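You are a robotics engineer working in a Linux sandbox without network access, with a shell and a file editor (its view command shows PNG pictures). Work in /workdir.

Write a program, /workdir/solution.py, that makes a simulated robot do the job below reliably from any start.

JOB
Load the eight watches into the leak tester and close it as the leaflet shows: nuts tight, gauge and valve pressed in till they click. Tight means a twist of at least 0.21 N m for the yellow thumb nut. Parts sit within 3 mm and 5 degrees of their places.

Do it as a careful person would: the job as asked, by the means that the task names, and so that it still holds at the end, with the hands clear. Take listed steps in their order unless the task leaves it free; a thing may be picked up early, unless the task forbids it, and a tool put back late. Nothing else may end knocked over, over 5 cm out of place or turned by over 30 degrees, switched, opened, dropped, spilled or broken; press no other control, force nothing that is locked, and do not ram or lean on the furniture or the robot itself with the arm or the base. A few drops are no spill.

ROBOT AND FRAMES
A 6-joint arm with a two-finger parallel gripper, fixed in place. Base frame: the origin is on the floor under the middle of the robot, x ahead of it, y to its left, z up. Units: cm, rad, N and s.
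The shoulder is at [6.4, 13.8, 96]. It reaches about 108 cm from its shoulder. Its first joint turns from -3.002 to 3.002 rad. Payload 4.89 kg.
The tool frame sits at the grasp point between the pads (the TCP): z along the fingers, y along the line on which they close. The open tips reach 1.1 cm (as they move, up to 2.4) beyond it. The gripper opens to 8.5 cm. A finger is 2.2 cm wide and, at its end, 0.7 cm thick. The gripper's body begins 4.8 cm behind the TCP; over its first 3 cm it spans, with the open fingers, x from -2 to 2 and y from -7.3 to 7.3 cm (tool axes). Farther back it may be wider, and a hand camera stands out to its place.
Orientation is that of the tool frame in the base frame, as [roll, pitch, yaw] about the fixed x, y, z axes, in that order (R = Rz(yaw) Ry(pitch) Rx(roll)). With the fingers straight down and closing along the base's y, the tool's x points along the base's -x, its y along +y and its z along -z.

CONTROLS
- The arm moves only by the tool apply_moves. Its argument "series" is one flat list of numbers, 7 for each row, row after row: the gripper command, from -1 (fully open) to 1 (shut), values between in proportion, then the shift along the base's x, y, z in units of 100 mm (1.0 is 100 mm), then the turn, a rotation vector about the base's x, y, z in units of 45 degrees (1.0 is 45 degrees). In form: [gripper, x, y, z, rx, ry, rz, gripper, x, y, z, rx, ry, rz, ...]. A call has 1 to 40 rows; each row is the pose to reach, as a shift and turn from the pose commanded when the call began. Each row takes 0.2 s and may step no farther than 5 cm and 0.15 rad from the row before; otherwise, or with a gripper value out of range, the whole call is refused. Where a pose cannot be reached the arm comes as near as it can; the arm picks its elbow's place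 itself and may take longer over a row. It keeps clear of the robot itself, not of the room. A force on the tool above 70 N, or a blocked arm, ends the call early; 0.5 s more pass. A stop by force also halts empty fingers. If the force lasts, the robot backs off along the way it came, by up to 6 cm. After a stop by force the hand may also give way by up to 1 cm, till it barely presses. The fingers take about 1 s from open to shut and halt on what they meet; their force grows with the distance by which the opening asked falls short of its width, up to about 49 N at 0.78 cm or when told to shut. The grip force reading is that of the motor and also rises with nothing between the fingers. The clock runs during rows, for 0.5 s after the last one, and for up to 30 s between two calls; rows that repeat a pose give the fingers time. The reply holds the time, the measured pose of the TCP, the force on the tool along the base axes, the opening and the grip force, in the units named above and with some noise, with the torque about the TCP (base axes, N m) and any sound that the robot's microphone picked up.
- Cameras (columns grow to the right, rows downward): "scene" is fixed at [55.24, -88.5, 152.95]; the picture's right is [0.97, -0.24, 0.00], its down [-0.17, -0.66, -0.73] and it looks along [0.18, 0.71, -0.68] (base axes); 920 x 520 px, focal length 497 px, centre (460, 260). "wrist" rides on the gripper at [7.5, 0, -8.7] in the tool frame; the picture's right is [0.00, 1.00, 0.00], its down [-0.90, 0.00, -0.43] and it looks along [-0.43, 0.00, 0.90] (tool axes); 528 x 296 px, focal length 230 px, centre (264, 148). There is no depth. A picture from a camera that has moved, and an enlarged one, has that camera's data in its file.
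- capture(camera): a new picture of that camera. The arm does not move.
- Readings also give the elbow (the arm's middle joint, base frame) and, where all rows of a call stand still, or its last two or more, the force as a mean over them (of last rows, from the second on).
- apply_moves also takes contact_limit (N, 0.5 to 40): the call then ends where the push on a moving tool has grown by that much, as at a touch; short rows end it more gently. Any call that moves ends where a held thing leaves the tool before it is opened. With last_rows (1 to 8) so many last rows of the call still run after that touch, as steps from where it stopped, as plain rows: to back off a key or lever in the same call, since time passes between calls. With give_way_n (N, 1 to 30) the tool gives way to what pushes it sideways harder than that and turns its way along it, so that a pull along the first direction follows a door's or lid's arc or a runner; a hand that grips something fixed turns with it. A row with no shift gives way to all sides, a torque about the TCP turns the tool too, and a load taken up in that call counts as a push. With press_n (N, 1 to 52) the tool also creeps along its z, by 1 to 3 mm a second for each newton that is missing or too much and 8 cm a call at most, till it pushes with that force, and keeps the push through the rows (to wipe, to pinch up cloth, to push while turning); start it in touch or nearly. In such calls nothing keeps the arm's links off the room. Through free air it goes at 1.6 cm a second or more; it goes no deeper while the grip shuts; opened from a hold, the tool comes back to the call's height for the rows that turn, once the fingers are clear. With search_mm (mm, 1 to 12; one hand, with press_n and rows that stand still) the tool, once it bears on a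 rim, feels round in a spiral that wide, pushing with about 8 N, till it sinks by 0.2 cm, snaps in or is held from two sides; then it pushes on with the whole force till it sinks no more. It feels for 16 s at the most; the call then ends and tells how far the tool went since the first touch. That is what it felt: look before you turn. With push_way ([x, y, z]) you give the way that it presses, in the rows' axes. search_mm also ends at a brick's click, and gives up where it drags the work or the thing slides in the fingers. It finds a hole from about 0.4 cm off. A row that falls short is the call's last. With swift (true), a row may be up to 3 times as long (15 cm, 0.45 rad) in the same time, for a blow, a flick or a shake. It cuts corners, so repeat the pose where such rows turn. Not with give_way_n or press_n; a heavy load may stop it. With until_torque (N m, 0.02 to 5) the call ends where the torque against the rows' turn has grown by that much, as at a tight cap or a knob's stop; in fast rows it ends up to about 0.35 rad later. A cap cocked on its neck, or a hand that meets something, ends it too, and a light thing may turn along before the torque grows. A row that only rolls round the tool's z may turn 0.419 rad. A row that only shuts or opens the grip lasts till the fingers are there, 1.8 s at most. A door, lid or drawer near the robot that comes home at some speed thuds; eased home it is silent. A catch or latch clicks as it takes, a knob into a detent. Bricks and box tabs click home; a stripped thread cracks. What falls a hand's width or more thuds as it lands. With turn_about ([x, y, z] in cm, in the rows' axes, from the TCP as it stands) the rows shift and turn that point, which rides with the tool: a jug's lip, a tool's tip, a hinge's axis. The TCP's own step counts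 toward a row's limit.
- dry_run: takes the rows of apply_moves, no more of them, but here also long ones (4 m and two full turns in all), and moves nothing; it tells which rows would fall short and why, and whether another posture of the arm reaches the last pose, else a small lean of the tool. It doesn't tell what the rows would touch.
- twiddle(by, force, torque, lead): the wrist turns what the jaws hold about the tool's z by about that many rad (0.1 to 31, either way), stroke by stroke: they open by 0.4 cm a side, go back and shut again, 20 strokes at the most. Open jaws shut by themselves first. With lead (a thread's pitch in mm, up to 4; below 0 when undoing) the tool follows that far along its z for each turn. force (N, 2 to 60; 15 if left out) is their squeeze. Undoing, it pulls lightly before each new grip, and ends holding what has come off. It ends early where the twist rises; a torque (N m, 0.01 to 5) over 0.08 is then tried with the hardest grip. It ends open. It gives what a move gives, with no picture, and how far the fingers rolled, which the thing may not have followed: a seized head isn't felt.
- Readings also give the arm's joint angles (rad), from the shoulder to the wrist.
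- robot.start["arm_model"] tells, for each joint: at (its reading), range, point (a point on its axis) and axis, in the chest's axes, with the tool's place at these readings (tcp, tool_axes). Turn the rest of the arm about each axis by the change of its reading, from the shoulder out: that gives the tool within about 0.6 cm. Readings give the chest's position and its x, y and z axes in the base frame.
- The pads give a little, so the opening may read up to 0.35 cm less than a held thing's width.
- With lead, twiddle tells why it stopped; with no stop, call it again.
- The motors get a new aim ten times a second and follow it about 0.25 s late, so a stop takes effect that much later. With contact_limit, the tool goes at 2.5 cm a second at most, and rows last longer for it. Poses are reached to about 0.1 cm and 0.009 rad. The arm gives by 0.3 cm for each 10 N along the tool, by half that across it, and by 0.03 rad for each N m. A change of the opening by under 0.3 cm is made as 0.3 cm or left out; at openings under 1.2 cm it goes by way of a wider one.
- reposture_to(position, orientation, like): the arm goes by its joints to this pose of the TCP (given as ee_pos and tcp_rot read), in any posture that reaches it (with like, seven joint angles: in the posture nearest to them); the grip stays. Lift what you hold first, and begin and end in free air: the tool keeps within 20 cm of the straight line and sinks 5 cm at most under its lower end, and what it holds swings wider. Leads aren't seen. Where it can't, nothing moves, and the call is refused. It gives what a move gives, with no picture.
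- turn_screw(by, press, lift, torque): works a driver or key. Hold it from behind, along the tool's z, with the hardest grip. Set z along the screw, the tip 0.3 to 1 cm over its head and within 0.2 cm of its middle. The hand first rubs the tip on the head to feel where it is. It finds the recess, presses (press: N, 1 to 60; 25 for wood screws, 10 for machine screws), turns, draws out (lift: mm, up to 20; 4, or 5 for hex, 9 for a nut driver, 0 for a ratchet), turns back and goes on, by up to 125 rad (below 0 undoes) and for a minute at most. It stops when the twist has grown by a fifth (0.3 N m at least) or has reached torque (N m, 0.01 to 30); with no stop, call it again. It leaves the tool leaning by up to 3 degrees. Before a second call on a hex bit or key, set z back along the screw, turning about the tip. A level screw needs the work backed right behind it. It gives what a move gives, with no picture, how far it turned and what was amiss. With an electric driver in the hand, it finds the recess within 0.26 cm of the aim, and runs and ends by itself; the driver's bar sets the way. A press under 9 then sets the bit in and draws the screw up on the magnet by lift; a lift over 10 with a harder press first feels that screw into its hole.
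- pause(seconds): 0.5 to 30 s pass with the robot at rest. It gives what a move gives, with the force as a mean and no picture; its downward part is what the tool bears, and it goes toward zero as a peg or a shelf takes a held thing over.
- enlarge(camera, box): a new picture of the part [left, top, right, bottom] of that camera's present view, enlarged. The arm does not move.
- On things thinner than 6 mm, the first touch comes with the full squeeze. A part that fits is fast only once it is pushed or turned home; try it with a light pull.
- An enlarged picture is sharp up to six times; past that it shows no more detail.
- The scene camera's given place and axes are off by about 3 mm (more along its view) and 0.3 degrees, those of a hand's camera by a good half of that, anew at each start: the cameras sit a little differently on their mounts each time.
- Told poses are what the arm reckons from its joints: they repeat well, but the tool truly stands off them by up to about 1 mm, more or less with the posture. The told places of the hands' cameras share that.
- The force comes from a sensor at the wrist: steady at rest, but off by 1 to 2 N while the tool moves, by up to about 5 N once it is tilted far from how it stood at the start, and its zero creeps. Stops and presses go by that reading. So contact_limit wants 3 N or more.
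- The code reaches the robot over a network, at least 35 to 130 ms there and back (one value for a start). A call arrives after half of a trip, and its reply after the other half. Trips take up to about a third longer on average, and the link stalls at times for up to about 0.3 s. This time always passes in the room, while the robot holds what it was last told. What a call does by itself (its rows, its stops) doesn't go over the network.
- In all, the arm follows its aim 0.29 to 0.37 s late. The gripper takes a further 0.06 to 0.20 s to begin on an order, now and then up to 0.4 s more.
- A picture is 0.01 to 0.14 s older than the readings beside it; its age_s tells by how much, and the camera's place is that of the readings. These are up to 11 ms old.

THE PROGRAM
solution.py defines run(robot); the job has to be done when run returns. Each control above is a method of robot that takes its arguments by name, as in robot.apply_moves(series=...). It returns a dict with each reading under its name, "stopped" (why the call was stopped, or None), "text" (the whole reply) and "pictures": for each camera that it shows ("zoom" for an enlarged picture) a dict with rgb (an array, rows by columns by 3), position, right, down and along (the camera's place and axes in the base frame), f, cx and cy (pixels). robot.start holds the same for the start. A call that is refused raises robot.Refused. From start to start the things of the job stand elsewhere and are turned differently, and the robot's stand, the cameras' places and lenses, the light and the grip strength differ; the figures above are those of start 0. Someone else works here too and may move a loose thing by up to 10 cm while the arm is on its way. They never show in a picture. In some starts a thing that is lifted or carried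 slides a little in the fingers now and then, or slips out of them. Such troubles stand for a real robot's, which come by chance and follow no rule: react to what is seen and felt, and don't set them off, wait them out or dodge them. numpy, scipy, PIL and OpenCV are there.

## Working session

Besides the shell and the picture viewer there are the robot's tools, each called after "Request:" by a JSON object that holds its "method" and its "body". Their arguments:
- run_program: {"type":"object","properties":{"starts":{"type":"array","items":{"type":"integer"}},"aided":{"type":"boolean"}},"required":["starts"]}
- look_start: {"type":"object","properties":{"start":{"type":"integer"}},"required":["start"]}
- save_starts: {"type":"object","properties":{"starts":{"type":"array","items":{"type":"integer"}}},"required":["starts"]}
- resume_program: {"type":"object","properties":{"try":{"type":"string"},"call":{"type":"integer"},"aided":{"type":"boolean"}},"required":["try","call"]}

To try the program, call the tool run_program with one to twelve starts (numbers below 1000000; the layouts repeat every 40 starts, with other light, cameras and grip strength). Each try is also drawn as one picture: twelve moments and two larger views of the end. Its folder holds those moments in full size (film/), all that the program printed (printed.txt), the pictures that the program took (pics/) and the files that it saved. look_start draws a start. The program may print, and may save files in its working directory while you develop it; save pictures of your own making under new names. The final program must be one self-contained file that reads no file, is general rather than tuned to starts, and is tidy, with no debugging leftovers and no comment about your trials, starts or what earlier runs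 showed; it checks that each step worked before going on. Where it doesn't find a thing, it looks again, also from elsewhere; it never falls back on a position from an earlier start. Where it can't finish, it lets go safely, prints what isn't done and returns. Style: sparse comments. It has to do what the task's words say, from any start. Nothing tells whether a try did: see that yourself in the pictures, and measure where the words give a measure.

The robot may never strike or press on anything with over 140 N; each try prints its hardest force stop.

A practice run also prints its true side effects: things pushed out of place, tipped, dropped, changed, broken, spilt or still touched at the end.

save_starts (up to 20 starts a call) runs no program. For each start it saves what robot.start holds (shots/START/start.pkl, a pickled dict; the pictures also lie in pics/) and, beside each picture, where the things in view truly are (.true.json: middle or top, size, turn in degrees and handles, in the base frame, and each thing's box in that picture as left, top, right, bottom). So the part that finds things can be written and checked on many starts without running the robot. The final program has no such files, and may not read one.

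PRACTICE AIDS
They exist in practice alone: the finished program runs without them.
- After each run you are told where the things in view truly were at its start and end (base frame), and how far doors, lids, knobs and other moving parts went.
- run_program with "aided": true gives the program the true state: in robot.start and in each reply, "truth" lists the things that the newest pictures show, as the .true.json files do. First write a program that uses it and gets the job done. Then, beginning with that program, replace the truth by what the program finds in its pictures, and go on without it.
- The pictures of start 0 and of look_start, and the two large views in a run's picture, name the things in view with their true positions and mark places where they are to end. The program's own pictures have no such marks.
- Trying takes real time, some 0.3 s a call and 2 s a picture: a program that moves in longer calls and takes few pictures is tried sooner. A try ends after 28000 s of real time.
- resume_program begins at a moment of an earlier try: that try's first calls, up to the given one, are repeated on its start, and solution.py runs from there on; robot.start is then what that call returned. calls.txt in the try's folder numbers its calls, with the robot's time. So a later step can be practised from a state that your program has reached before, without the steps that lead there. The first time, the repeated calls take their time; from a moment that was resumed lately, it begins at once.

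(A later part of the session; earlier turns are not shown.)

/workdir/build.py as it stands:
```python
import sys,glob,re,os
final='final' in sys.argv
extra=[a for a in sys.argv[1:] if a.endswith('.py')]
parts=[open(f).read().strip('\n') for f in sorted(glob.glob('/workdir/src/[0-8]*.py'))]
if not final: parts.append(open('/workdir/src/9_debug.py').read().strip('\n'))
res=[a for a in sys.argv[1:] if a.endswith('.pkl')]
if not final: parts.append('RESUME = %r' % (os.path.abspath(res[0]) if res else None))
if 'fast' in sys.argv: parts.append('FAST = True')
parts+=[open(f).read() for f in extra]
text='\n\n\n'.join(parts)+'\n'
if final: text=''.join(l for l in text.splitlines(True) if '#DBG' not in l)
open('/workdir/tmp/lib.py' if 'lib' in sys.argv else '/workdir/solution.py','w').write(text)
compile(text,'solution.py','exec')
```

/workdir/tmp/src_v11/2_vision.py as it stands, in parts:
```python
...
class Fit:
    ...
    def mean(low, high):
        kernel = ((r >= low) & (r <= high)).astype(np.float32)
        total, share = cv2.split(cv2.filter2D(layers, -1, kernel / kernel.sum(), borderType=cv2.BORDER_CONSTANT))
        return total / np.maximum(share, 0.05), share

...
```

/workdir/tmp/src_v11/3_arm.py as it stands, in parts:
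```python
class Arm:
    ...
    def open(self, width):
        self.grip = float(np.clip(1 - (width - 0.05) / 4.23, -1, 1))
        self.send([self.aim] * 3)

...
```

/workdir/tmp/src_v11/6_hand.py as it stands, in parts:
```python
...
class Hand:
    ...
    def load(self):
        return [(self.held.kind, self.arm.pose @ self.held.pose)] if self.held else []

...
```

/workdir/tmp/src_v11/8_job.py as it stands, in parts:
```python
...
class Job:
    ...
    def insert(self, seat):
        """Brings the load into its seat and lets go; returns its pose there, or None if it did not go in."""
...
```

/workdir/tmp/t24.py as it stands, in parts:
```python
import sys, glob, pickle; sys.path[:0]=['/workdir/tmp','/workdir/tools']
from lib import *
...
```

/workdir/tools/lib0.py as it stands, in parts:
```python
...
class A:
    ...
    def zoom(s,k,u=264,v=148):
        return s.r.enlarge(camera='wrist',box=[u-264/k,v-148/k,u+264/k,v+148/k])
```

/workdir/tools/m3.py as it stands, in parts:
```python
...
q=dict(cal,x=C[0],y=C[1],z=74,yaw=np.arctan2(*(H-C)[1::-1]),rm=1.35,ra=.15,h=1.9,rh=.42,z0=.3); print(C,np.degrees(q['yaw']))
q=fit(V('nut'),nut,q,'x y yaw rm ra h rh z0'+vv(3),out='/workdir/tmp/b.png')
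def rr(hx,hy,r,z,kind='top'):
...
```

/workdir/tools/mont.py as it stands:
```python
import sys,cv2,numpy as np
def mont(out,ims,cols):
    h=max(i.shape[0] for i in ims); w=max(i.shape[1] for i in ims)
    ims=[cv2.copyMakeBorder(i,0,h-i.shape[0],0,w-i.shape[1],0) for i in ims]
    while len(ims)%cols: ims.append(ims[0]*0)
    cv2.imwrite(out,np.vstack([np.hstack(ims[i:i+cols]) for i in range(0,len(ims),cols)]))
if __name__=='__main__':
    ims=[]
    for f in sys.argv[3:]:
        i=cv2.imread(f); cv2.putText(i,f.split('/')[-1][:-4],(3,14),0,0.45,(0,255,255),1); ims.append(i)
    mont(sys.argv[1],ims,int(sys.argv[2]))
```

View /workdir/runs/044_start299/film.png

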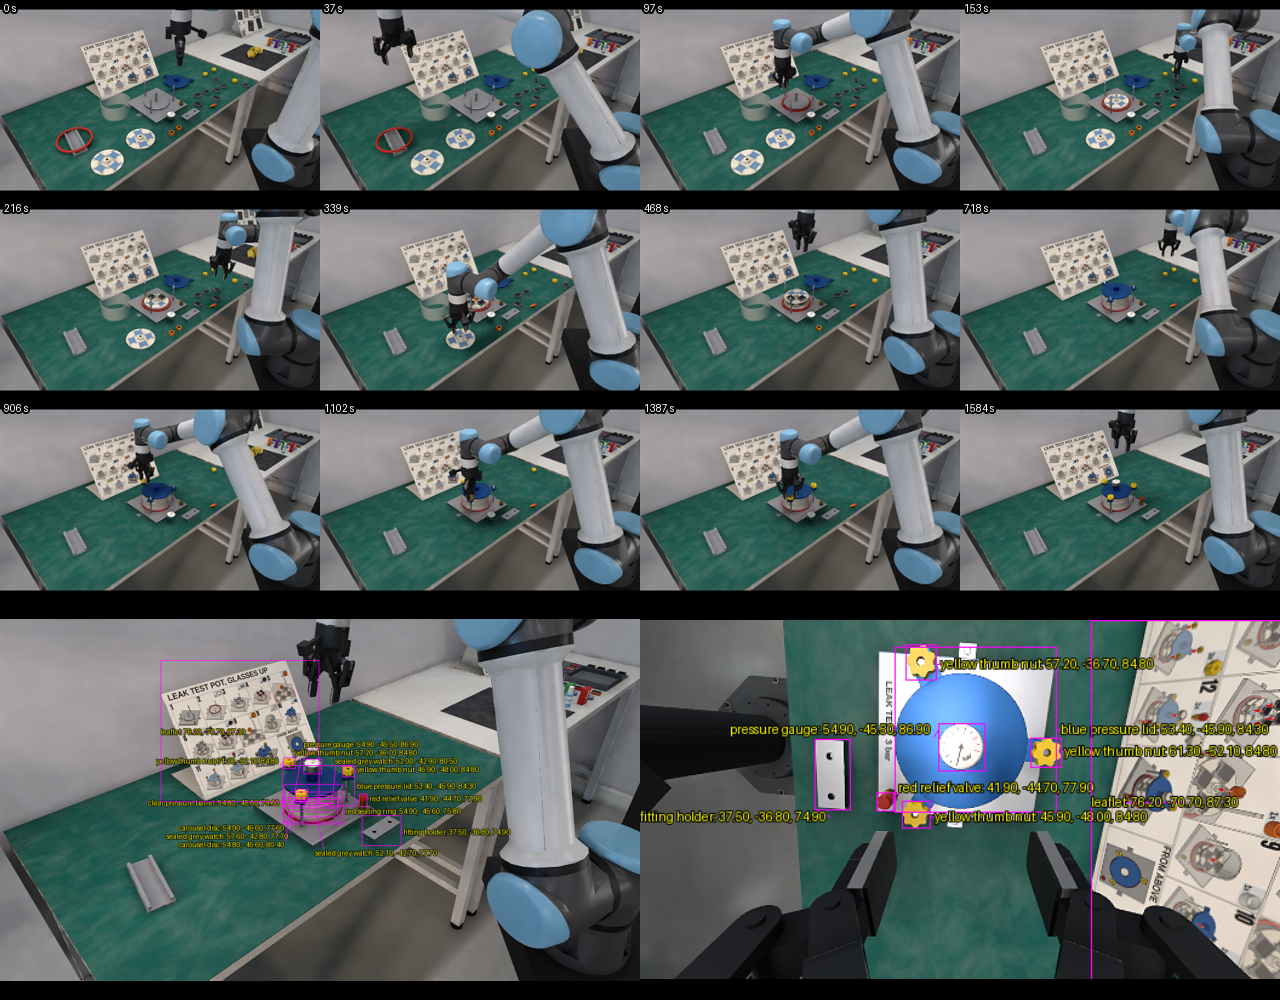

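Request:
{"method": "run_program", "body": {"starts": [20,21,22,23,24,25,26,27,28,29]}}

```text
start 20: the program ran to its end; ended at 2353 s after 892 calls; force stops 0; side effects: none; picture: runs/045_start20/film.png
truly, at the start (base frame, cm): red sealing ring middle [94.6, 17.8, 75.5], turned 21.0 degrees; clear pressure barrel middle [90.9, -4.4, 77.5], turned 133.0 degrees; blue pressure lid middle [89.7, -46.8, 75.7], turned -72.0 degrees; carousel disc middle [69.0, 19.0, 74.8], turned 159.0 degrees; orange spacer middle [65.6, -14.2, 74.6], turned -4.0 degrees; sealed grey watch middle [65.8, -19.6, 74.5], turned -85.0 degrees; sealed grey watch middle [59.3, -44.9, 74.5], turned -116.0 degrees; sealed grey watch middle [79.3, -74.0, 74.5], turned -18.0 degrees; sealed grey watch middle [66.9, -66.8, 74.5], turned 157.0 degrees; carousel disc middle [68.5, -0.2, 74.8], turned -25.0 degrees; orange spacer middle [59.4, -20.4, 74.6], turned 100.0 degrees; sealed grey watch middle [68.5, -38.9, 74.5], turned -122.0 degrees; sealed grey watch middle [73.1, -45.2, 74.5], turned -179.0 degrees; sealed grey watch middle [67.6, -30.0, 74.5], turned 1.0 degrees; sealed grey watch middle [65.2, -56.3, 74.5], turned -103.0 degrees; yellow thumb nut middle [60.6, -67.8, 74.9], turned 73.0 degrees
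truly, at the end (base frame, cm): red sealing ring middle [81.0, -23.5, 75.8], turned -17.0 degrees; clear pressure barrel middle [81.0, -23.5, 79.6], turned 117.0 degrees; blue pressure lid middle [82.6, -23.5, 84.3], turned -90.0 degrees; carousel disc middle [81.0, -23.6, 77.6], turned 180.0 degrees; sealed grey watch middle [77.2, -23.5, 80.5], turned 179.0 degrees; carousel disc middle [81.0, -23.6, 80.4], turned -1.0 degrees; sealed grey watch middle [77.1, -23.5, 77.7], turned 180.0 degrees; yellow thumb nut middle [76.4, -31.5, 84.8], turned 87.0 degrees; yellow thumb nut middle [76.4, -15.5, 84.8], turned 145.0 degrees; yellow thumb nut middle [90.2, -23.5, 84.8], turned -20.0 degrees; pressure gauge middle [81.0, -23.5, 86.9], turned 141.0 degrees; red relief valve middle [71.2, -32.0, 77.9], turned 137.0 degrees; fitting holder middle [62.5, -29.5, 74.9], turned -90.0 degrees; leaflet middle [115.0, -20.0, 87.3], turned -87.0 degrees
A valve slipped out of the fingers.
A valve slipped out of the fingers.

start 21: the program ran to its end; ended at 1520 s after 531 calls; force stops 0; side effects: none; picture: runs/045_start21/film.png
truly, at the start (base frame, cm): red sealing ring middle [78.6, 34.4, 75.5], turned 34.0 degrees; clear pressure barrel middle [75.9, 11.6, 77.5], turned -168.0 degrees; blue pressure lid middle [77.6, -30.6, 75.7], turned 66.0 degrees; carousel disc middle [57.2, 42.0, 74.8], turned -121.0 degrees; orange spacer middle [49.9, -1.3, 74.6], turned -67.0 degrees; sealed grey watch middle [50.9, -23.4, 74.5], turned -173.0 degrees; sealed grey watch middle [57.8, -37.6, 74.5], turned 16.0 degrees; sealed grey watch middle [77.6, -57.5, 74.5], turned -136.0 degrees; sealed grey watch middle [50.5, -47.3, 74.5], turned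 -117.0 degrees; carousel disc middle [58.4, 24.1, 74.8], turned 92.0 degrees; orange spacer middle [61.7, 5.6, 74.6], turned -105.0 degrees; sealed grey watch middle [50.9, -31.8, 74.5], turned -50.0 degrees; sealed grey watch middle [59.7, -29.6, 74.5], turned -93.0 degrees; sealed grey watch middle [56.3, -52.2, 74.5], turned 180.0 degrees; sealed grey watch middle [60.3, -44.3, 74.5], turned -94.0 degrees; yellow thumb nut middle [52.0, -60.2, 74.9], turned -90.0 degrees
truly, at the end (base frame, cm): red sealing ring middle [71.1, -8.4, 75.8], turned 4.0 degrees; clear pressure barrel middle [71.1, -8.6, 79.6], turned -171.0 degrees; blue pressure lid middle [70.3, -7.2, 84.3], turned 30.0 degrees; carousel disc middle [71.0, -8.6, 80.4], turned 179.0 degrees; sealed grey watch middle [67.1, -8.6, 80.5], turned 180.0 degrees; sealed grey watch middle [71.1, -4.7, 80.5], turned 89.0 degrees; carousel disc middle [71.1, -8.6, 77.6], turned 90.0 degrees; sealed grey watch middle [67.2, -8.6, 77.7], turned -180.0 degrees; sealed grey watch middle [71.0, -4.6, 77.7], turned 90.0 degrees; yellow thumb nut middle [80.2, -8.5, 84.8], turned -44.0 degrees; yellow thumb nut middle [66.4, -16.5, 84.8], turned -127.0 degrees; yellow thumb nut middle [66.4, -0.5, 84.8], turned -174.0 degrees; pressure gauge middle [71.0, -8.5, 86.9], turned 138.0 degrees; red relief valve middle [61.3, -17.0, 78.0], turned 155.0 degrees; fitting holder middle [51.6, -14.2, 74.9], turned -97.0 degrees; leaflet middle [102.7, -5.4, 87.3], turned -90.0 degrees

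start 22: the program ran to its end; ended at 1870 s after 657 calls; force stops 0; side effects: none; picture: runs/045_start22/film.png
truly, at the start (base frame, cm): red sealing ring middle [93.9, 29.0, 75.5], turned 16.0 degrees; clear pressure barrel middle [94.0, 4.8, 77.5], turned -2.0 degrees; blue pressure lid middle [90.0, -47.8, 75.7], turned -89.0 degrees; carousel disc middle [73.3, 35.3, 74.8], turned 166.0 degrees; orange spacer middle [60.3, 0.5, 74.6], turned -100.0 degrees; sealed grey watch middle [64.2, -33.7, 74.5], turned 123.0 degrees; sealed grey watch middle [64.3, -57.8, 74.5], turned -101.0 degrees; sealed grey watch middle [62.9, -45.0, 74.5], turned 21.0 degrees; sealed grey watch middle [74.5, -56.5, 74.5], turned -155.0 degrees; carousel disc middle [73.7, 8.1, 74.8], turned 128.0 degrees; orange spacer middle [61.5, 17.7, 74.6], turned 68.0 degrees; sealed grey watch middle [58.5, -55.6, 74.5], turned -164.0 degrees; sealed grey watch middle [95.4, -27.3, 74.5], turned -72.0 degrees; sealed grey watch middle [69.7, -40.0, 74.5], turned -99.0 degrees; sealed grey watch middle [69.5, -45.2, 74.5], turned -89.0 degrees; yellow thumb nut middle [75.9, -44.0, 74.9], turned 23.0 degrees
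truly, at the end (base frame, cm): red sealing ring middle [81.0, -13.5, 75.8], turned -28.0 degrees; clear pressure barrel middle [81.0, -13.5, 79.6], turned -9.0 degrees; blue pressure lid middle [82.6, -13.5, 84.3], turned -90.0 degrees; carousel disc middle [81.0, -13.5, 77.6], turned 180.0 degrees; carousel disc middle [81.0, -13.5, 80.4], turned 90.0 degrees; yellow thumb nut middle [76.4, -5.5, 84.8], turned 40.0 degrees; yellow thumb nut middle [90.2, -13.5, 84.8], turned 32.0 degrees; yellow thumb nut middle [76.4, -21.5, 84.8], turned -137.0 degrees; pressure gauge middle [81.0, -13.5, 86.9], turned 49.0 degrees; red relief valve middle [71.2, -22.0, 77.9], turned 165.0 degrees; fitting holder middle [62.5, -19.5, 74.9], turned -90.0 degrees; leaflet middle [114.0, -9.3, 87.3], turned -91.0 degrees

start 23: the program ran to its end; ended at 4881 s after 1524 calls; force stops 0; side effects: none; picture: runs/045_start23/film.png
truly, at the start (base frame, cm): red sealing ring middle [78.4, 43.2, 75.5], turned -17.0 degrees; clear pressure barrel middle [78.1, 23.0, 77.5], turned 176.0 degrees; blue pressure lid middle [72.2, -24.8, 75.7], turned -126.0 degrees; carousel disc middle [51.9, 46.4, 74.8], turned -4.0 degrees; orange spacer middle [52.0, 8.5, 74.6], turned 167.0 degrees; sealed grey watch middle [44.4, -14.1, 74.5], turned -155.0 degrees; sealed grey watch middle [51.5, -28.3, 74.5], turned 28.0 degrees; sealed grey watch middle [46.7, -50.9, 74.5], turned 103.0 degrees; sealed grey watch middle [52.9, -49.8, 74.5], turned 14.0 degrees; carousel disc middle [57.9, 23.1, 74.8], turned 91.0 degrees; orange spacer middle [45.7, 7.9, 74.6], turned -81.0 degrees; sealed grey watch middle [51.8, -13.9, 74.5], turned 52.0 degrees; sealed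 grey watch middle [47.6, -21.6, 74.5], turned -101.0 degrees; sealed grey watch middle [61.3, -54.4, 74.5], turned -122.0 degrees; sealed grey watch middle [54.4, -36.4, 74.5], turned -93.0 degrees; yellow thumb nut middle [45.1, -29.6, 74.9], turned 69.0 degrees
truly, at the end (base frame, cm): red sealing ring middle [66.0, 1.6, 75.8], turned -56.0 degrees; clear pressure barrel middle [66.1, 1.6, 79.6], turned 161.0 degrees; blue pressure lid middle [67.5, 1.4, 84.3], turned -90.0 degrees; carousel disc middle [66.0, 1.5, 77.6], turned 0.0 degrees; carousel disc middle [66.1, 1.4, 80.4], turned 90.0 degrees; sealed grey watch middle [66.1, 5.4, 77.7], turned 90.0 degrees; yellow thumb nut middle [75.2, 1.5, 84.8], turned 117.0 degrees; yellow thumb nut middle [61.4, 9.5, 84.8], turned 103.0 degrees; yellow thumb nut middle [61.4, -6.5, 84.8], turned 39.0 degrees; pressure gauge middle [66.0, 1.4, 86.9], turned 173.0 degrees; red relief valve middle [56.2, -7.0, 77.9], turned 14.0 degrees; fitting holder middle [47.5, -4.5, 74.9], turned -90.0 degrees; leaflet middle [99.5, 2.4, 87.3], turned -87.0 degrees
A disc slipped out of the fingers.
A lid slipped out of the fingers.

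start 24: the program ran to its end; ended at 1556 s after 547 calls; force stops 0; side effects: none; picture: runs/045_start24/film.png
truly, at the start (base frame, cm): red sealing ring middle [88.8, -23.2, 75.5], turned -35.0 degrees; clear pressure barrel middle [75.1, -43.4, 77.5], turned 30.0 degrees; blue pressure lid middle [41.4, -77.2, 75.7], turned -177.0 degrees; carousel disc middle [72.5, -12.4, 74.8], turned -161.0 degrees; orange spacer middle [48.2, -40.2, 74.6], turned 57.0 degrees; sealed grey watch middle [25.8, -56.0, 74.5], turned -42.0 degrees; sealed grey watch middle [15.5, -65.2, 74.5], turned -116.0 degrees; sealed grey watch middle [20.3, -59.1, 74.5], turned -153.0 degrees; sealed grey watch middle [5.9, -80.3, 74.5], turned -50.0 degrees; carousel disc middle [60.9, -26.7, 74.8], turned -26.0 degrees; orange spacer middle [50.3, -35.9, 74.6], turned 139.0 degrees; sealed grey watch middle [29.8, -51.2, 74.5], turned -127.0 degrees; sealed grey watch middle [30.3, -60.8, 74.5], turned -137.0 degrees; sealed grey watch middle [26.1, -64.7, 74.5], turned -150.0 degrees; sealed grey watch middle [17.6, -72.3, 74.5], turned -157.0 degrees; yellow thumb nut middle [14.2, -85.6, 74.9], turned 116.0 degrees
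truly, at the end (base frame, cm): red sealing ring middle [54.9, -52.6, 75.8], turned -73.0 degrees; clear pressure barrel middle [54.8, -52.7, 79.6], turned 0.0 degrees; blue pressure lid middle [55.9, -53.8, 84.3], turned -135.0 degrees; carousel disc middle [54.8, -52.7, 80.4], turned 134.0 degrees; sealed grey watch middle [57.6, -50.1, 80.5], turned 44.0 degrees; sealed grey watch middle [51.9, -49.9, 77.7], turned 135.0 degrees; carousel disc middle [54.8, -52.6, 77.6], turned -45.0 degrees; sealed grey watch middle [57.6, -49.9, 77.7], turned 45.0 degrees; yellow thumb nut middle [61.3, -59.2, 84.8], turned 99.0 degrees; yellow thumb nut middle [57.2, -43.8, 84.8], turned -160.0 degrees; yellow thumb nut middle [45.9, -55.1, 84.8], turned -20.0 degrees; pressure gauge middle [54.8, -52.7, 86.9], turned -71.0 degrees; red relief valve middle [41.9, -51.8, 77.9], turned 119.0 degrees; fitting holder middle [37.5, -43.8, 74.9], turned -135.0 degrees; leaflet middle [78.6, -77.7, 87.3], turned -135.0 degrees
A watch slipped out of the fingers.

start 25: the program ran to its end; ended at 1390 s after 507 calls; force stops 0; side effects: none; picture: runs/045_start25/film.png
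truly, at the start (base frame, cm): red sealing ring middle [96.4, 28.8, 75.5], turned 25.0 degrees; clear pressure barrel middle [87.0, 5.1, 77.6], turned -27.0 degrees; blue pressure lid middle [85.5, -44.3, 75.7], turned 21.0 degrees; carousel disc middle [69.3, 29.8, 74.8], turned -73.0 degrees; orange spacer middle [60.9, -1.6, 74.6], turned -134.0 degrees; sealed grey watch middle [66.2, -37.0, 74.5], turned -16.0 degrees; sealed grey watch middle [77.3, -28.0, 74.5], turned 41.0 degrees; sealed grey watch middle [61.7, -47.1, 74.5], turned -102.0 degrees; sealed grey watch middle [60.7, -53.6, 74.5], turned 175.0 degrees; carousel disc middle [67.5, 9.9, 74.8], turned -77.0 degrees; orange spacer middle [63.4, -10.8, 74.6], turned 134.0 degrees; sealed grey watch middle [60.6, -30.8, 74.5], turned -160.0 degrees; sealed grey watch middle [60.5, -65.4, 74.5], turned -70.0 degrees; sealed grey watch middle [86.4, -62.8, 74.5], turned -165.0 degrees; sealed grey watch middle [68.0, -47.4, 74.5], turned -90.0 degrees; yellow thumb nut middle [69.4, -64.5, 74.9], turned -84.0 degrees
truly, at the end (base frame, cm): red sealing ring middle [81.1, -13.6, 75.8], turned 40.0 degrees; clear pressure barrel middle [81.1, -13.5, 79.6], turned -38.0 degrees; blue pressure lid middle [80.3, -12.1, 84.3], turned 30.0 degrees; carousel disc middle [81.1, -13.5, 77.6], turned -90.0 degrees; carousel disc middle [81.0, -13.5, 80.4], turned -91.0 degrees; yellow thumb nut middle [90.2, -13.5, 84.8], turned -50.0 degrees; yellow thumb nut middle [76.4, -21.5, 84.8], turned -16.0 degrees; yellow thumb nut middle [76.4, -5.5, 84.8], turned -137.0 degrees; pressure gauge middle [81.0, -13.4, 86.9], turned -136.0 degrees; red relief valve middle [71.3, -22.0, 77.9], turned 147.0 degrees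; fitting holder middle [62.5, -19.5, 74.9], turned -90.0 degrees; leaflet middle [112.1, -6.3, 87.3], turned -86.0 degrees

start 26: the program ran to its end; ended at 1521 s after 548 calls; force stops 0; side effects: none; picture: runs/045_start26/film.png
truly, at the start (base frame, cm): red sealing ring middle [77.2, 36.5, 75.5], turned 1.0 degrees; clear pressure barrel middle [77.1, 15.2, 77.5], turned 91.0 degrees; blue pressure lid middle [75.0, -27.3, 75.7], turned 67.0 degrees; carousel disc middle [57.2, 38.6, 74.8], turned 158.0 degrees; orange spacer middle [64.3, 25.0, 74.6], turned 150.0 degrees; sealed grey watch middle [53.7, -23.6, 74.5], turned 3.0 degrees; sealed grey watch middle [55.7, -30.4, 74.5], turned -93.0 degrees; sealed grey watch middle [57.1, -38.1, 74.5], turned -123.0 degrees; sealed grey watch middle [66.0, -59.9, 74.5], turned -98.0 degrees; carousel disc middle [59.6, 13.6, 74.8], turned -104.0 degrees; orange spacer middle [49.1, 1.5, 74.6], turned 179.0 degrees; sealed grey watch middle [59.3, -51.5, 74.5], turned -115.0 degrees; sealed grey watch middle [75.6, -45.9, 74.5], turned 167.0 degrees; sealed grey watch middle [67.2, -47.7, 74.5], turned 79.0 degrees; sealed grey watch middle [52.8, -44.3, 74.5], turned -95.0 degrees; yellow thumb nut middle [51.0, -62.1, 74.9], turned 131.0 degrees
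truly, at the end (base frame, cm): red sealing ring middle [71.0, -8.4, 75.8], turned -44.0 degrees; clear pressure barrel middle [71.0, -8.5, 79.6], turned 78.0 degrees; blue pressure lid middle [70.2, -7.2, 84.3], turned 30.0 degrees; carousel disc middle [71.1, -8.5, 77.6], turned 90.0 degrees; carousel disc middle [71.0, -8.5, 80.4], turned -90.0 degrees; sealed grey watch middle [67.1, -8.5, 77.7], turned 180.0 degrees; sealed grey watch middle [67.2, -8.6, 80.5], turned -179.0 degrees; sealed grey watch middle [71.0, -4.5, 77.7], turned 90.0 degrees; yellow thumb nut middle [66.4, -0.5, 84.8], turned 174.0 degrees; yellow thumb nut middle [66.4, -16.5, 84.8], turned 13.0 degrees; yellow thumb nut middle [80.2, -8.5, 84.8], turned -148.0 degrees; pressure gauge middle [71.0, -8.5, 86.9], turned 36.0 degrees; red relief valve middle [61.2, -17.0, 77.9], turned 170.0 degrees; fitting holder middle [52.5, -14.5, 74.9], turned -90.0 degrees; leaflet middle [102.9, 4.1, 87.3], turned -80.0 degrees

start 27: the program ran to its end; ended at 1643 s after 623 calls; force stops 0; side effects: none; picture: runs/045_start27/film.png
truly, at the start (base frame, cm): red sealing ring middle [97.6, 37.6, 75.5], turned 10.0 degrees; clear pressure barrel middle [97.8, 15.4, 77.5], turned -151.0 degrees; blue pressure lid middle [94.0, -23.2, 75.7], turned 89.0 degrees; carousel disc middle [72.3, 42.2, 74.8], turned 33.0 degrees; orange spacer middle [72.5, 7.2, 74.6], turned -172.0 degrees; sealed grey watch middle [71.2, -1.0, 74.5], turned 111.0 degrees; sealed grey watch middle [73.8, -33.0, 74.5], turned -74.0 degrees; sealed grey watch middle [68.7, -20.8, 74.5], turned 164.0 degrees; sealed grey watch middle [88.7, -37.7, 74.5], turned 86.0 degrees; carousel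 disc middle [70.0, 19.3, 74.8], turned -6.0 degrees; orange spacer middle [81.9, 15.9, 74.6], turned -109.0 degrees; sealed grey watch middle [67.0, -29.5, 74.5], turned -22.0 degrees; sealed grey watch middle [78.5, -26.6, 74.5], turned -87.0 degrees; sealed grey watch middle [84.8, -45.1, 74.5], turned 107.0 degrees; sealed grey watch middle [71.4, -43.3, 74.5], turned -102.0 degrees; yellow thumb nut middle [65.8, -48.9, 74.9], turned -148.0 degrees
truly, at the end (base frame, cm): red sealing ring middle [86.0, -3.3, 75.8], turned 33.0 degrees; clear pressure barrel middle [86.0, -3.5, 79.6], turned -155.0 degrees; blue pressure lid middle [85.3, -4.9, 84.3], turned 150.0 degrees; carousel disc middle [86.0, -3.5, 77.6], turned 0.0 degrees; carousel disc middle [86.0, -3.6, 80.4], turned -1.0 degrees; yellow thumb nut middle [81.4, 4.5, 84.8], turned -109.0 degrees; yellow thumb nut middle [81.4, -11.5, 84.8], turned -34.0 degrees; yellow thumb nut middle [95.2, -3.5, 84.8], turned 115.0 degrees; pressure gauge middle [86.0, -3.5, 86.9], turned 176.0 degrees; red relief valve middle [76.2, -12.0, 77.9], turned 153.0 degrees; fitting holder middle [67.5, -9.5, 74.9], turned -90.0 degrees; leaflet middle [120.3, -5.5, 87.3], turned -87.0 degrees

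start 28: the program ran to its end; ended at 1564 s after 547 calls; force stops 0; side effects: none; picture: runs/045_start28/film.png
truly, at the start (base frame, cm): red sealing ring middle [77.7, 44.9, 75.5], turned -1.0 degrees; clear pressure barrel middle [71.4, 22.7, 77.5], turned 29.0 degrees; blue pressure lid middle [73.8, -22.1, 75.7], turned 31.0 degrees; carousel disc middle [54.5, 49.2, 74.8], turned 156.0 degrees; orange spacer middle [47.5, 13.5, 74.6], turned -2.0 degrees; sealed grey watch middle [54.2, -25.8, 74.5], turned -82.0 degrees; sealed grey watch middle [53.7, -44.7, 74.5], turned 54.0 degrees; sealed grey watch middle [47.3, -47.3, 74.5], turned -165.0 degrees; sealed grey watch middle [45.2, -36.0, 74.5], turned -77.0 degrees; carousel disc middle [51.4, 27.3, 74.8], turned -6.0 degrees; orange spacer middle [46.6, 7.6, 74.6], turned 26.0 degrees; sealed grey watch middle [48.4, -13.6, 74.5], turned -95.0 degrees; sealed grey watch middle [80.6, -38.8, 74.5], turned 7.0 degrees; sealed grey watch middle [46.9, -29.2, 74.5], turned -126.0 degrees; sealed grey watch middle [52.0, -37.9, 74.5], turned -91.0 degrees; yellow thumb nut middle [63.9, -43.9, 74.9], turned -44.0 degrees
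truly, at the end (base frame, cm): red sealing ring middle [66.0, 1.6, 75.8], turned -31.0 degrees; clear pressure barrel middle [66.0, 1.5, 79.6], turned 2.0 degrees; blue pressure lid middle [65.2, 2.9, 84.3], turned 30.0 degrees; carousel disc middle [66.1, 1.5, 80.4], turned 90.0 degrees; sealed grey watch middle [66.0, 5.3, 77.7], turned 90.0 degrees; carousel disc middle [66.0, 1.4, 77.6], turned 0.0 degrees; sealed grey watch middle [62.2, 1.4, 80.5], turned -180.0 degrees; sealed grey watch middle [62.2, 1.4, 77.7], turned 180.0 degrees; yellow thumb nut middle [61.4, 9.5, 84.8], turned 1.0 degrees; yellow thumb nut middle [75.2, 1.5, 84.8], turned -40.0 degrees; yellow thumb nut middle [61.4, -6.5, 84.8], turned 53.0 degrees; pressure gauge middle [66.0, 1.5, 86.9], turned -135.0 degrees; red relief valve middle [56.2, -7.0, 77.9], turned -123.0 degrees; fitting holder middle [47.5, -4.5, 74.9], turned -90.0 degrees; leaflet middle [98.5, 4.8, 87.3], turned -91.0 degrees
A nut slipped out of the fingers.

start 29: the program ran to its end; ended at 1433 s after 504 calls; force stops 0; side effects: none; picture: runs/045_start29/film.png
truly, at the start (base frame, cm): red sealing ring middle [78.4, 34.2, 75.5], turned 21.0 degrees; clear pressure barrel middle [82.8, 13.3, 77.5], turned 10.0 degrees; blue pressure lid middle [84.3, -42.7, 75.7], turned -26.0 degrees; carousel disc middle [57.8, 34.5, 74.8], turned 72.0 degrees; orange spacer middle [71.5, -25.2, 74.6], turned 111.0 degrees; sealed grey watch middle [64.4, -52.6, 74.5], turned 132.0 degrees; sealed grey watch middle [56.7, -28.7, 74.5], turned -59.0 degrees; sealed grey watch middle [62.5, -60.3, 74.5], turned -16.0 degrees; sealed grey watch middle [55.7, -43.3, 74.5], turned -137.0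 degrees; carousel disc middle [62.0, 13.1, 74.8], turned 114.0 degrees; orange spacer middle [57.7, -5.5, 74.6], turned -77.0 degrees; sealed grey watch middle [65.2, -25.6, 74.5], turned -101.0 degrees; sealed grey watch middle [66.2, -32.6, 74.5], turned -85.0 degrees; sealed grey watch middle [64.5, -38.8, 74.5], turned -103.0 degrees; sealed grey watch middle [66.2, -44.7, 74.5], turned -85.0 degrees; yellow thumb nut middle [57.1, -51.6, 74.9], turned -72.0 degrees
truly, at the end (base frame, cm): red sealing ring middle [76.0, -8.4, 75.8], turned -9.0 degrees; clear pressure barrel middle [76.0, -8.5, 79.6], turned -18.0 degrees; blue pressure lid middle [75.3, -7.2, 84.3], turned 30.0 degrees; carousel disc middle [76.0, -8.5, 77.6], turned 90.0 degrees; carousel disc middle [76.0, -8.6, 80.4], turned 90.0 degrees; yellow thumb nut middle [85.2, -8.5, 84.8], turned -51.0 degrees; yellow thumb nut middle [71.4, -16.5, 84.8], turned -11.0 degrees; yellow thumb nut middle [71.4, -0.5, 84.8], turned -45.0 degrees; pressure gauge middle [76.0, -8.5, 86.9], turned 115.0 degrees; red relief valve middle [66.2, -17.0, 77.9], turned 159.0 degrees; fitting holder middle [57.5, -14.5, 74.9], turned -90.0 degrees; leaflet middle [110.9, 0.3, 87.3], turned -89.0 degrees
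```

```bash
cd /workdir && cp solution.py tmp/final_v11.py; ls runs/045_start23 ; ls runs/045_start23/pics | wc -l; head -5 runs/045_start23/calls.txt | cut -c1-250; grep -n twiddle runs/045_start23/calls.txt | cut -c1-160 | head -5; tail -12 runs/045_start21/calls.txt | cut -c1-200
```

```text
calls.txt
film
film.png
pics
printed.txt
solution.py
1120
1 3.8 s apply_moves
2 3.9 s capture
3 4.1 s capture
4 6.9 s apply_moves
5 7.0 s capture
1379:1379 4165.6 s twiddle
1380:1380 4233.5 s twiddle
1399:1399 4337.9 s twiddle
1400:1400 4405.8 s twiddle
1419:1419 4507.2 s twiddle
520 1499.2 s enlarge
521 1501.5 s apply_moves
522 1503.8 s apply_moves
523 1505.9 s apply_moves
524 1509.9 s apply_moves
525 1511.8 s apply_moves
526 1513.0 s apply_moves
527 1515.0 s apply_moves
528 1515.0 s enlarge
529 1518.3 s apply_moves
530 1518.3 s enlarge
531 1519.9 s apply_moves
```

View /workdir/runs/045_start23/film.png

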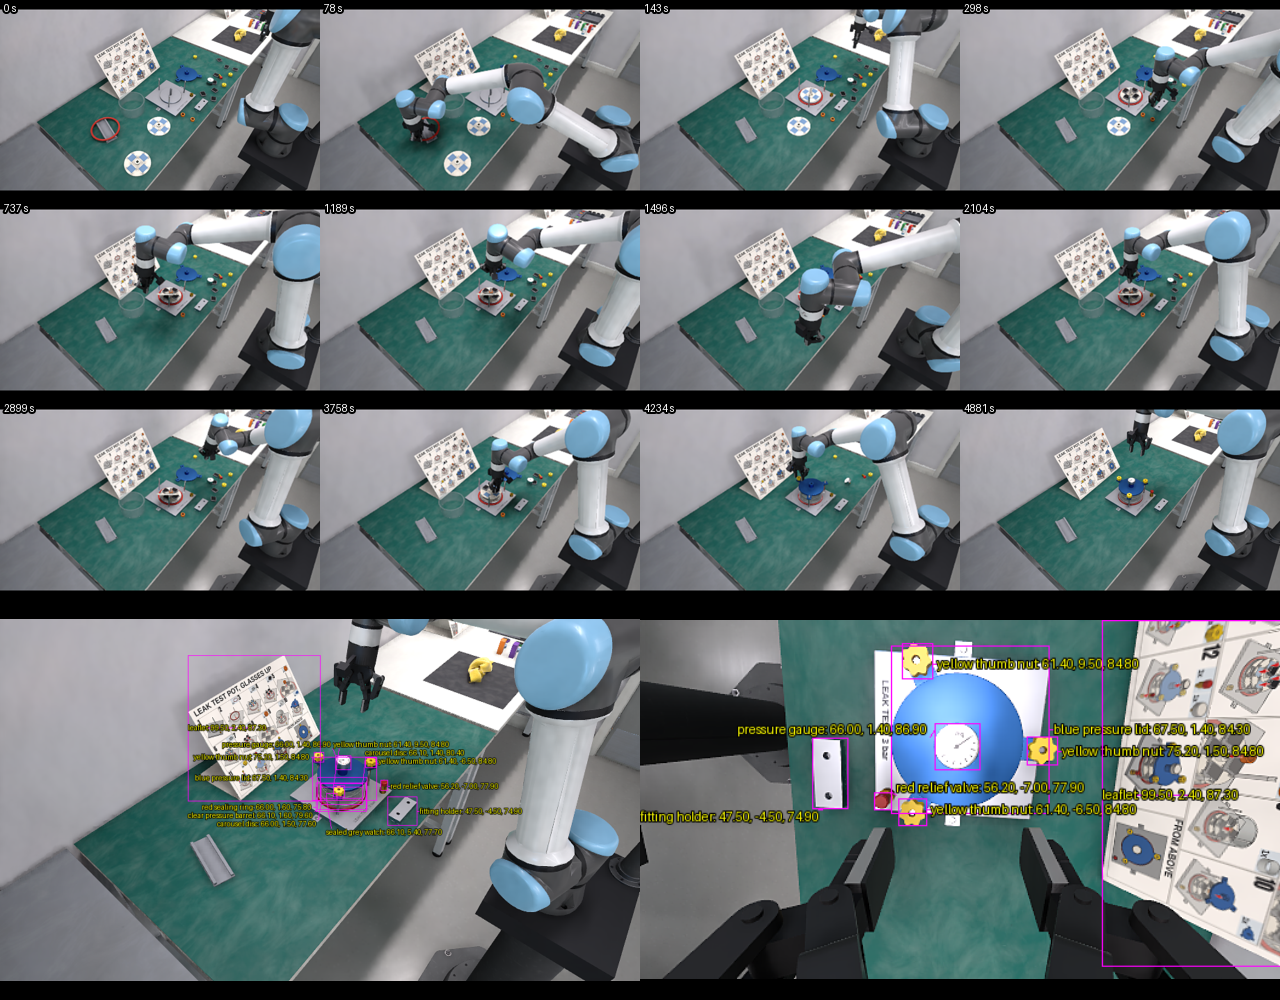

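```bash
cd /workdir && cat > tools/tops.py <<'EOF'
# python3 tools/tops.py out run... : the record views of the tester after each spacer
import sys,glob,json,cv2,numpy as np
sys.path.insert(0,'/workdir/tools')
from mont import mont
def tops(run):
    L=[(f,json.load(open(f))) for f in sorted(glob.glob(run+'/pics/*zoom.json'),key=lambda f:int(f.split('/')[-1].split('_')[0]))]
    key=[k for k in L[-1][1] if 'pos' in k][0]
    p=np.array(L[-1][1][key])
    return [f[:-4]+'png' for f,j in L if np.linalg.norm(np.array(j[key])-p)<0.5]
def orange(im):
    h,s,v=cv2.split(cv2.cvtColor(im[110:190,220:310],cv2.COLOR_BGR2HSV))
    return ((h>6)&(h<22)&(s>120)&(v>60)).mean()>0.015
if __name__=='__main__':
    ims=[]
    for run in sys.argv[2:]:
        T=[cv2.imread(f) for f in tops(run)]; o=[orange(t) for t in T]
        for k in [k for k in range(len(T)-1) if o[k] and not o[k+1]]:
            im=cv2.resize(T[k][50:250,164:364],None,fx=1.4,fy=1.4); cv2.putText(im,run[-7:]+' %d'%k,(3,14),0,0.5,(255,0,0),2); ims.append(im)
    mont(sys.argv[1],ims,6)
EOF
python3 tools/tops.py tmp/a.png runs/045_start2[0-24-9]; python3 - <<'EOF'
import sys; sys.path.insert(0,'/workdir/tools')
from tops import *
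T=tops('/workdir/runs/045_start23'); print(len(T))
ims=[]
for f in T[6:30]:
    im=cv2.imread(f)[20:276,136:392].copy(); cv2.putText(im,f.split('/')[-1][:4],(3,14),0,0.5,(255,0,0),2); ims.append(im)
mont('/workdir/tmp/b.png',ims,6)
EOF
```

```text
36
```

View /workdir/tmp/a.png

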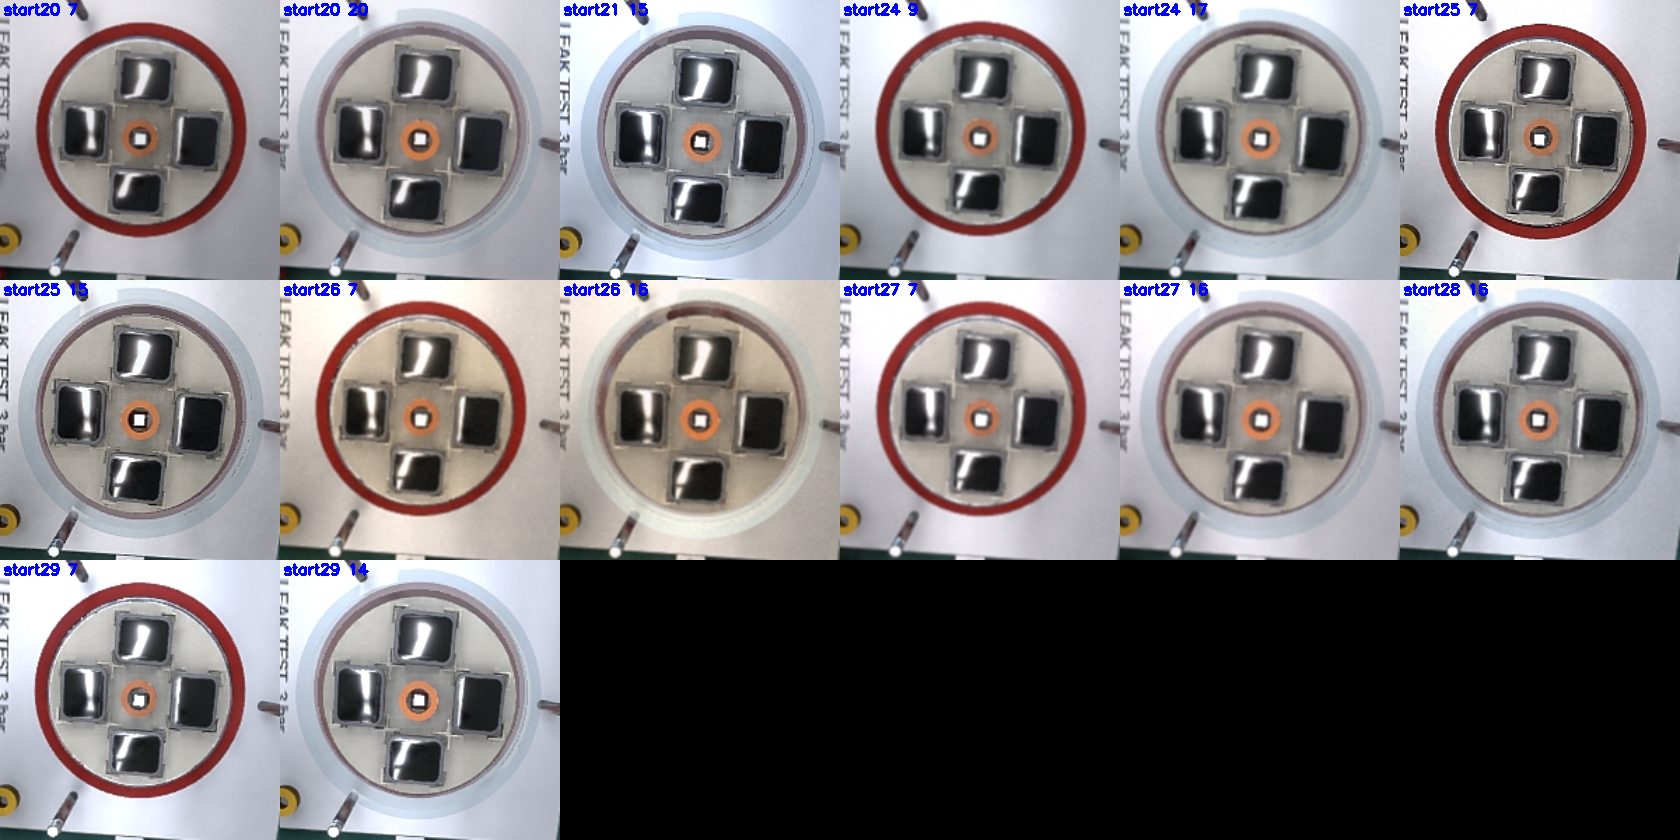

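View /workdir/tmp/b.png

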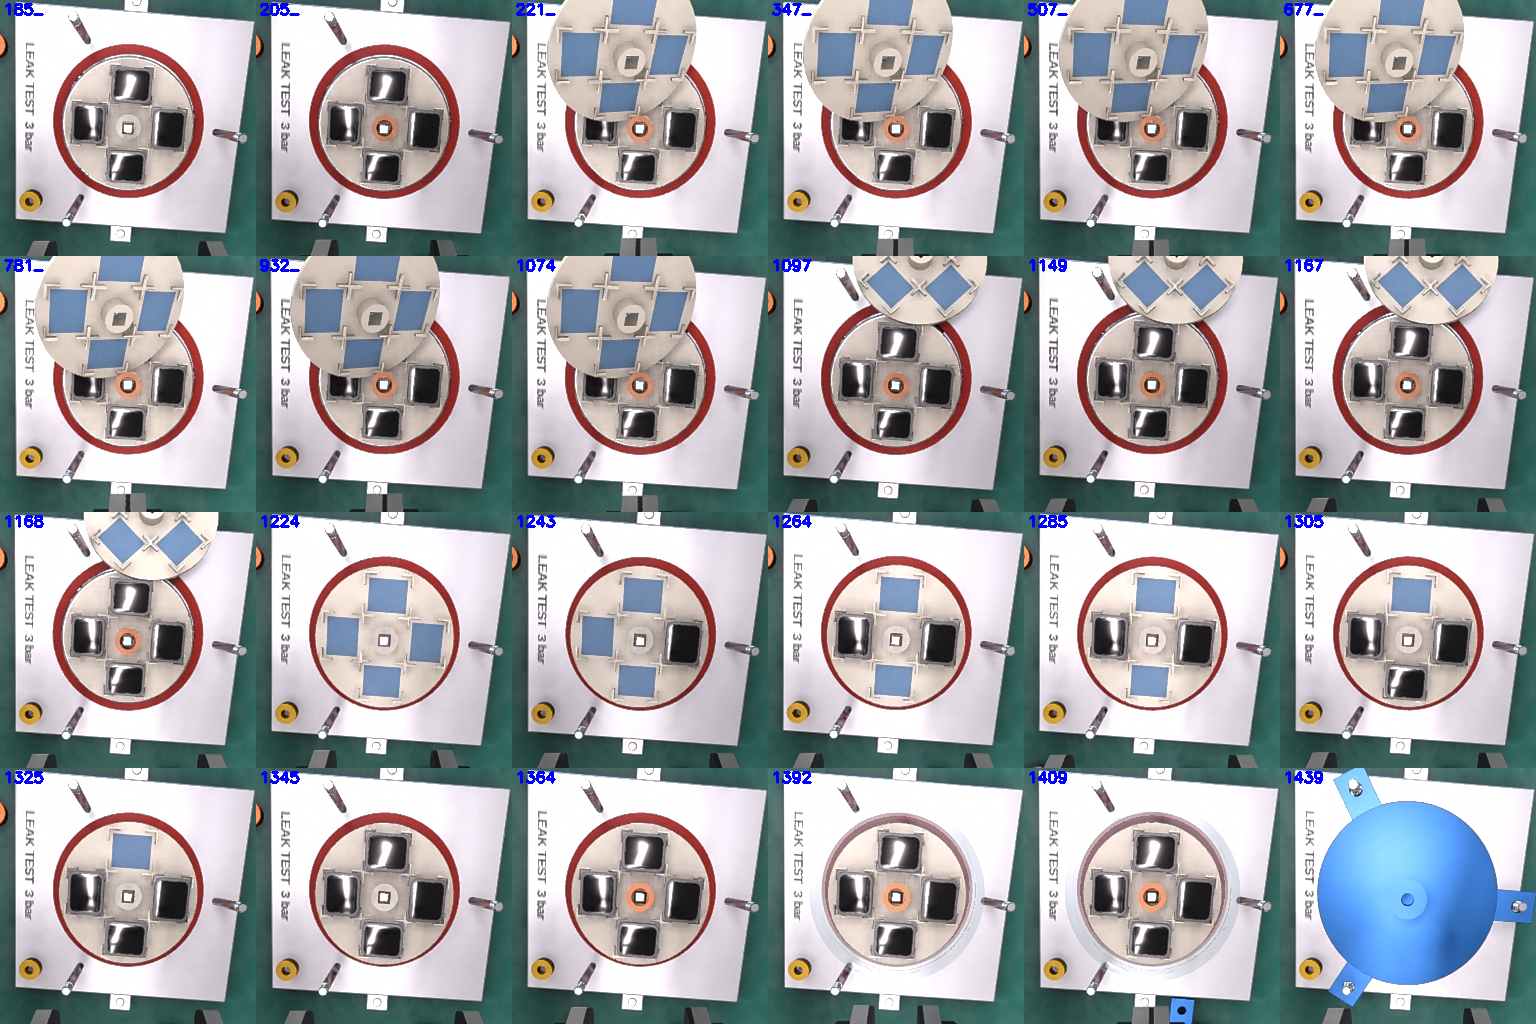

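```bash
cd /workdir && python3 - <<'EOF'
import sys; sys.path.insert(0,'/workdir/tools')
from tops import *
ims=[]
for s,ks in ((21,(6,7)),(28,(6,7)),(22,(6,7,8,9,14,15,16,17))):
    T=tops('/workdir/runs/045_start%d'%s)
    for k in ks:
        im=cv2.imread(T[k])[50:250,164:364].copy(); cv2.putText(im,'%d %d'%(s,k),(3,14),0,0.5,(255,0,0),2); ims.append(im)
mont('/workdir/tmp/a.png',ims,6)
fs=[f for f in sorted(glob.glob('/workdir/runs/045_start23/pics/1???_*.png')) if 1074<int(f.split('/')[-1][:4])<1098]
ims=[]
for f in fs:
    im=cv2.resize(cv2.imread(f),None,fx=0.7,fy=0.7); cv2.putText(im,f.split('/')[-1][:4],(3,14),0,0.5,(255,0,255),2); ims.append(im)
mont('/workdir/tmp/b.png',ims,4)
EOF
```

```text
(no output)
```

View /workdir/tmp/a.png

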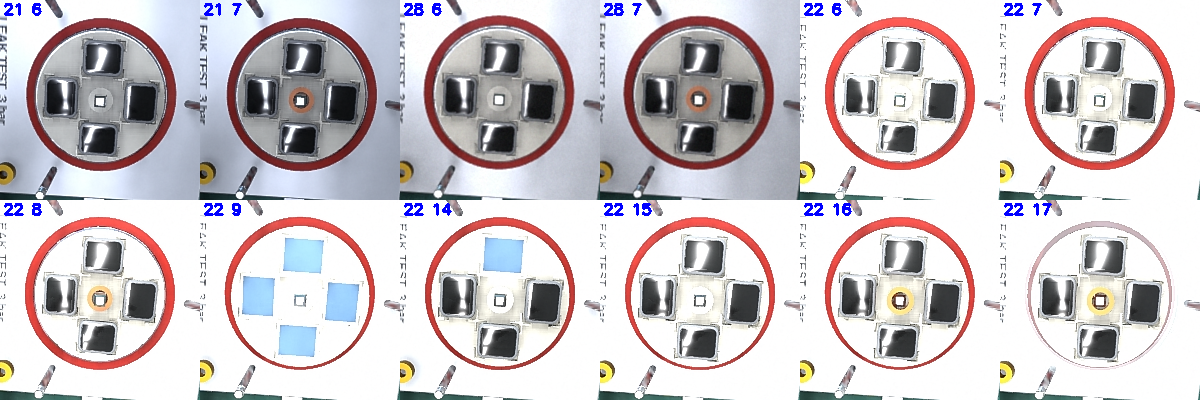

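View /workdir/tmp/b.png

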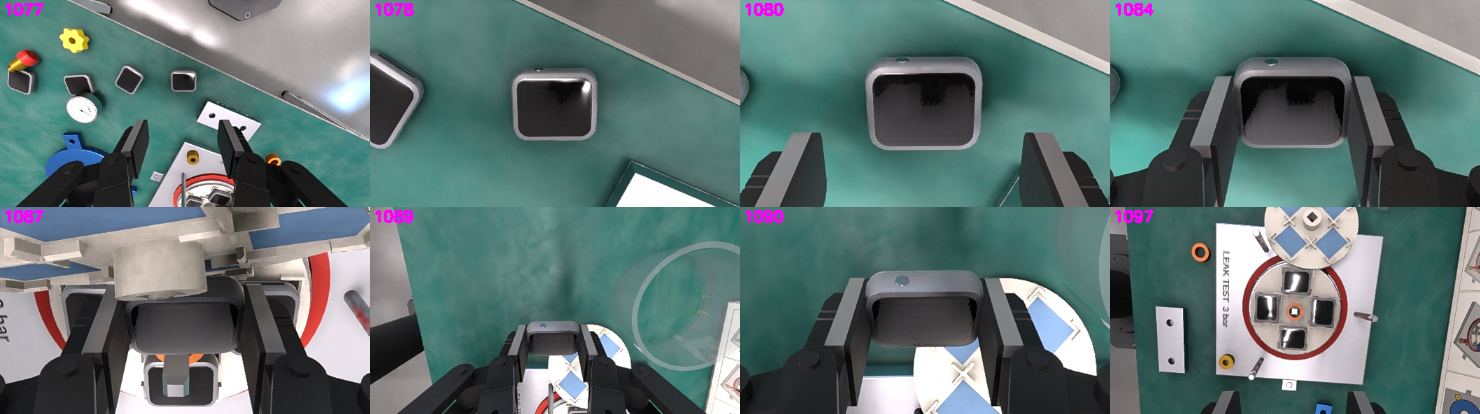

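```bash
cd /workdir; python3 build.py lib; cat runs/045_start23/pics/221_zoom.json; python3 - <<'EOF'
import sys; sys.path.insert(0,'/workdir/tools')
from tops import *
fs=[f for f in sorted(glob.glob('/workdir/runs/045_start23/pics/2??_*.png')) if 217<int(f.split('/')[-1][:3])<262]
ims=[]
for f in fs[:16]:
    im=cv2.resize(cv2.imread(f),None,fx=0.7,fy=0.7); cv2.putText(im,f.split('/')[-1][:4],(3,14),0,0.5,(255,0,255),2); ims.append(im)
mont('/workdir/tmp/b.png',ims,4)
EOF
python3 build.py
```

```text
{"position": [65.84, 3.05, 115.97], "right": [0.9976, 0.0695, -0.0001], "down": [0.0675, -0.968, 0.2414], "along": [0.0167, -0.2409, -0.9705], "f": 378.7, "cx": 266.3, "cy": 226.8, "age_s": 0.046}
```

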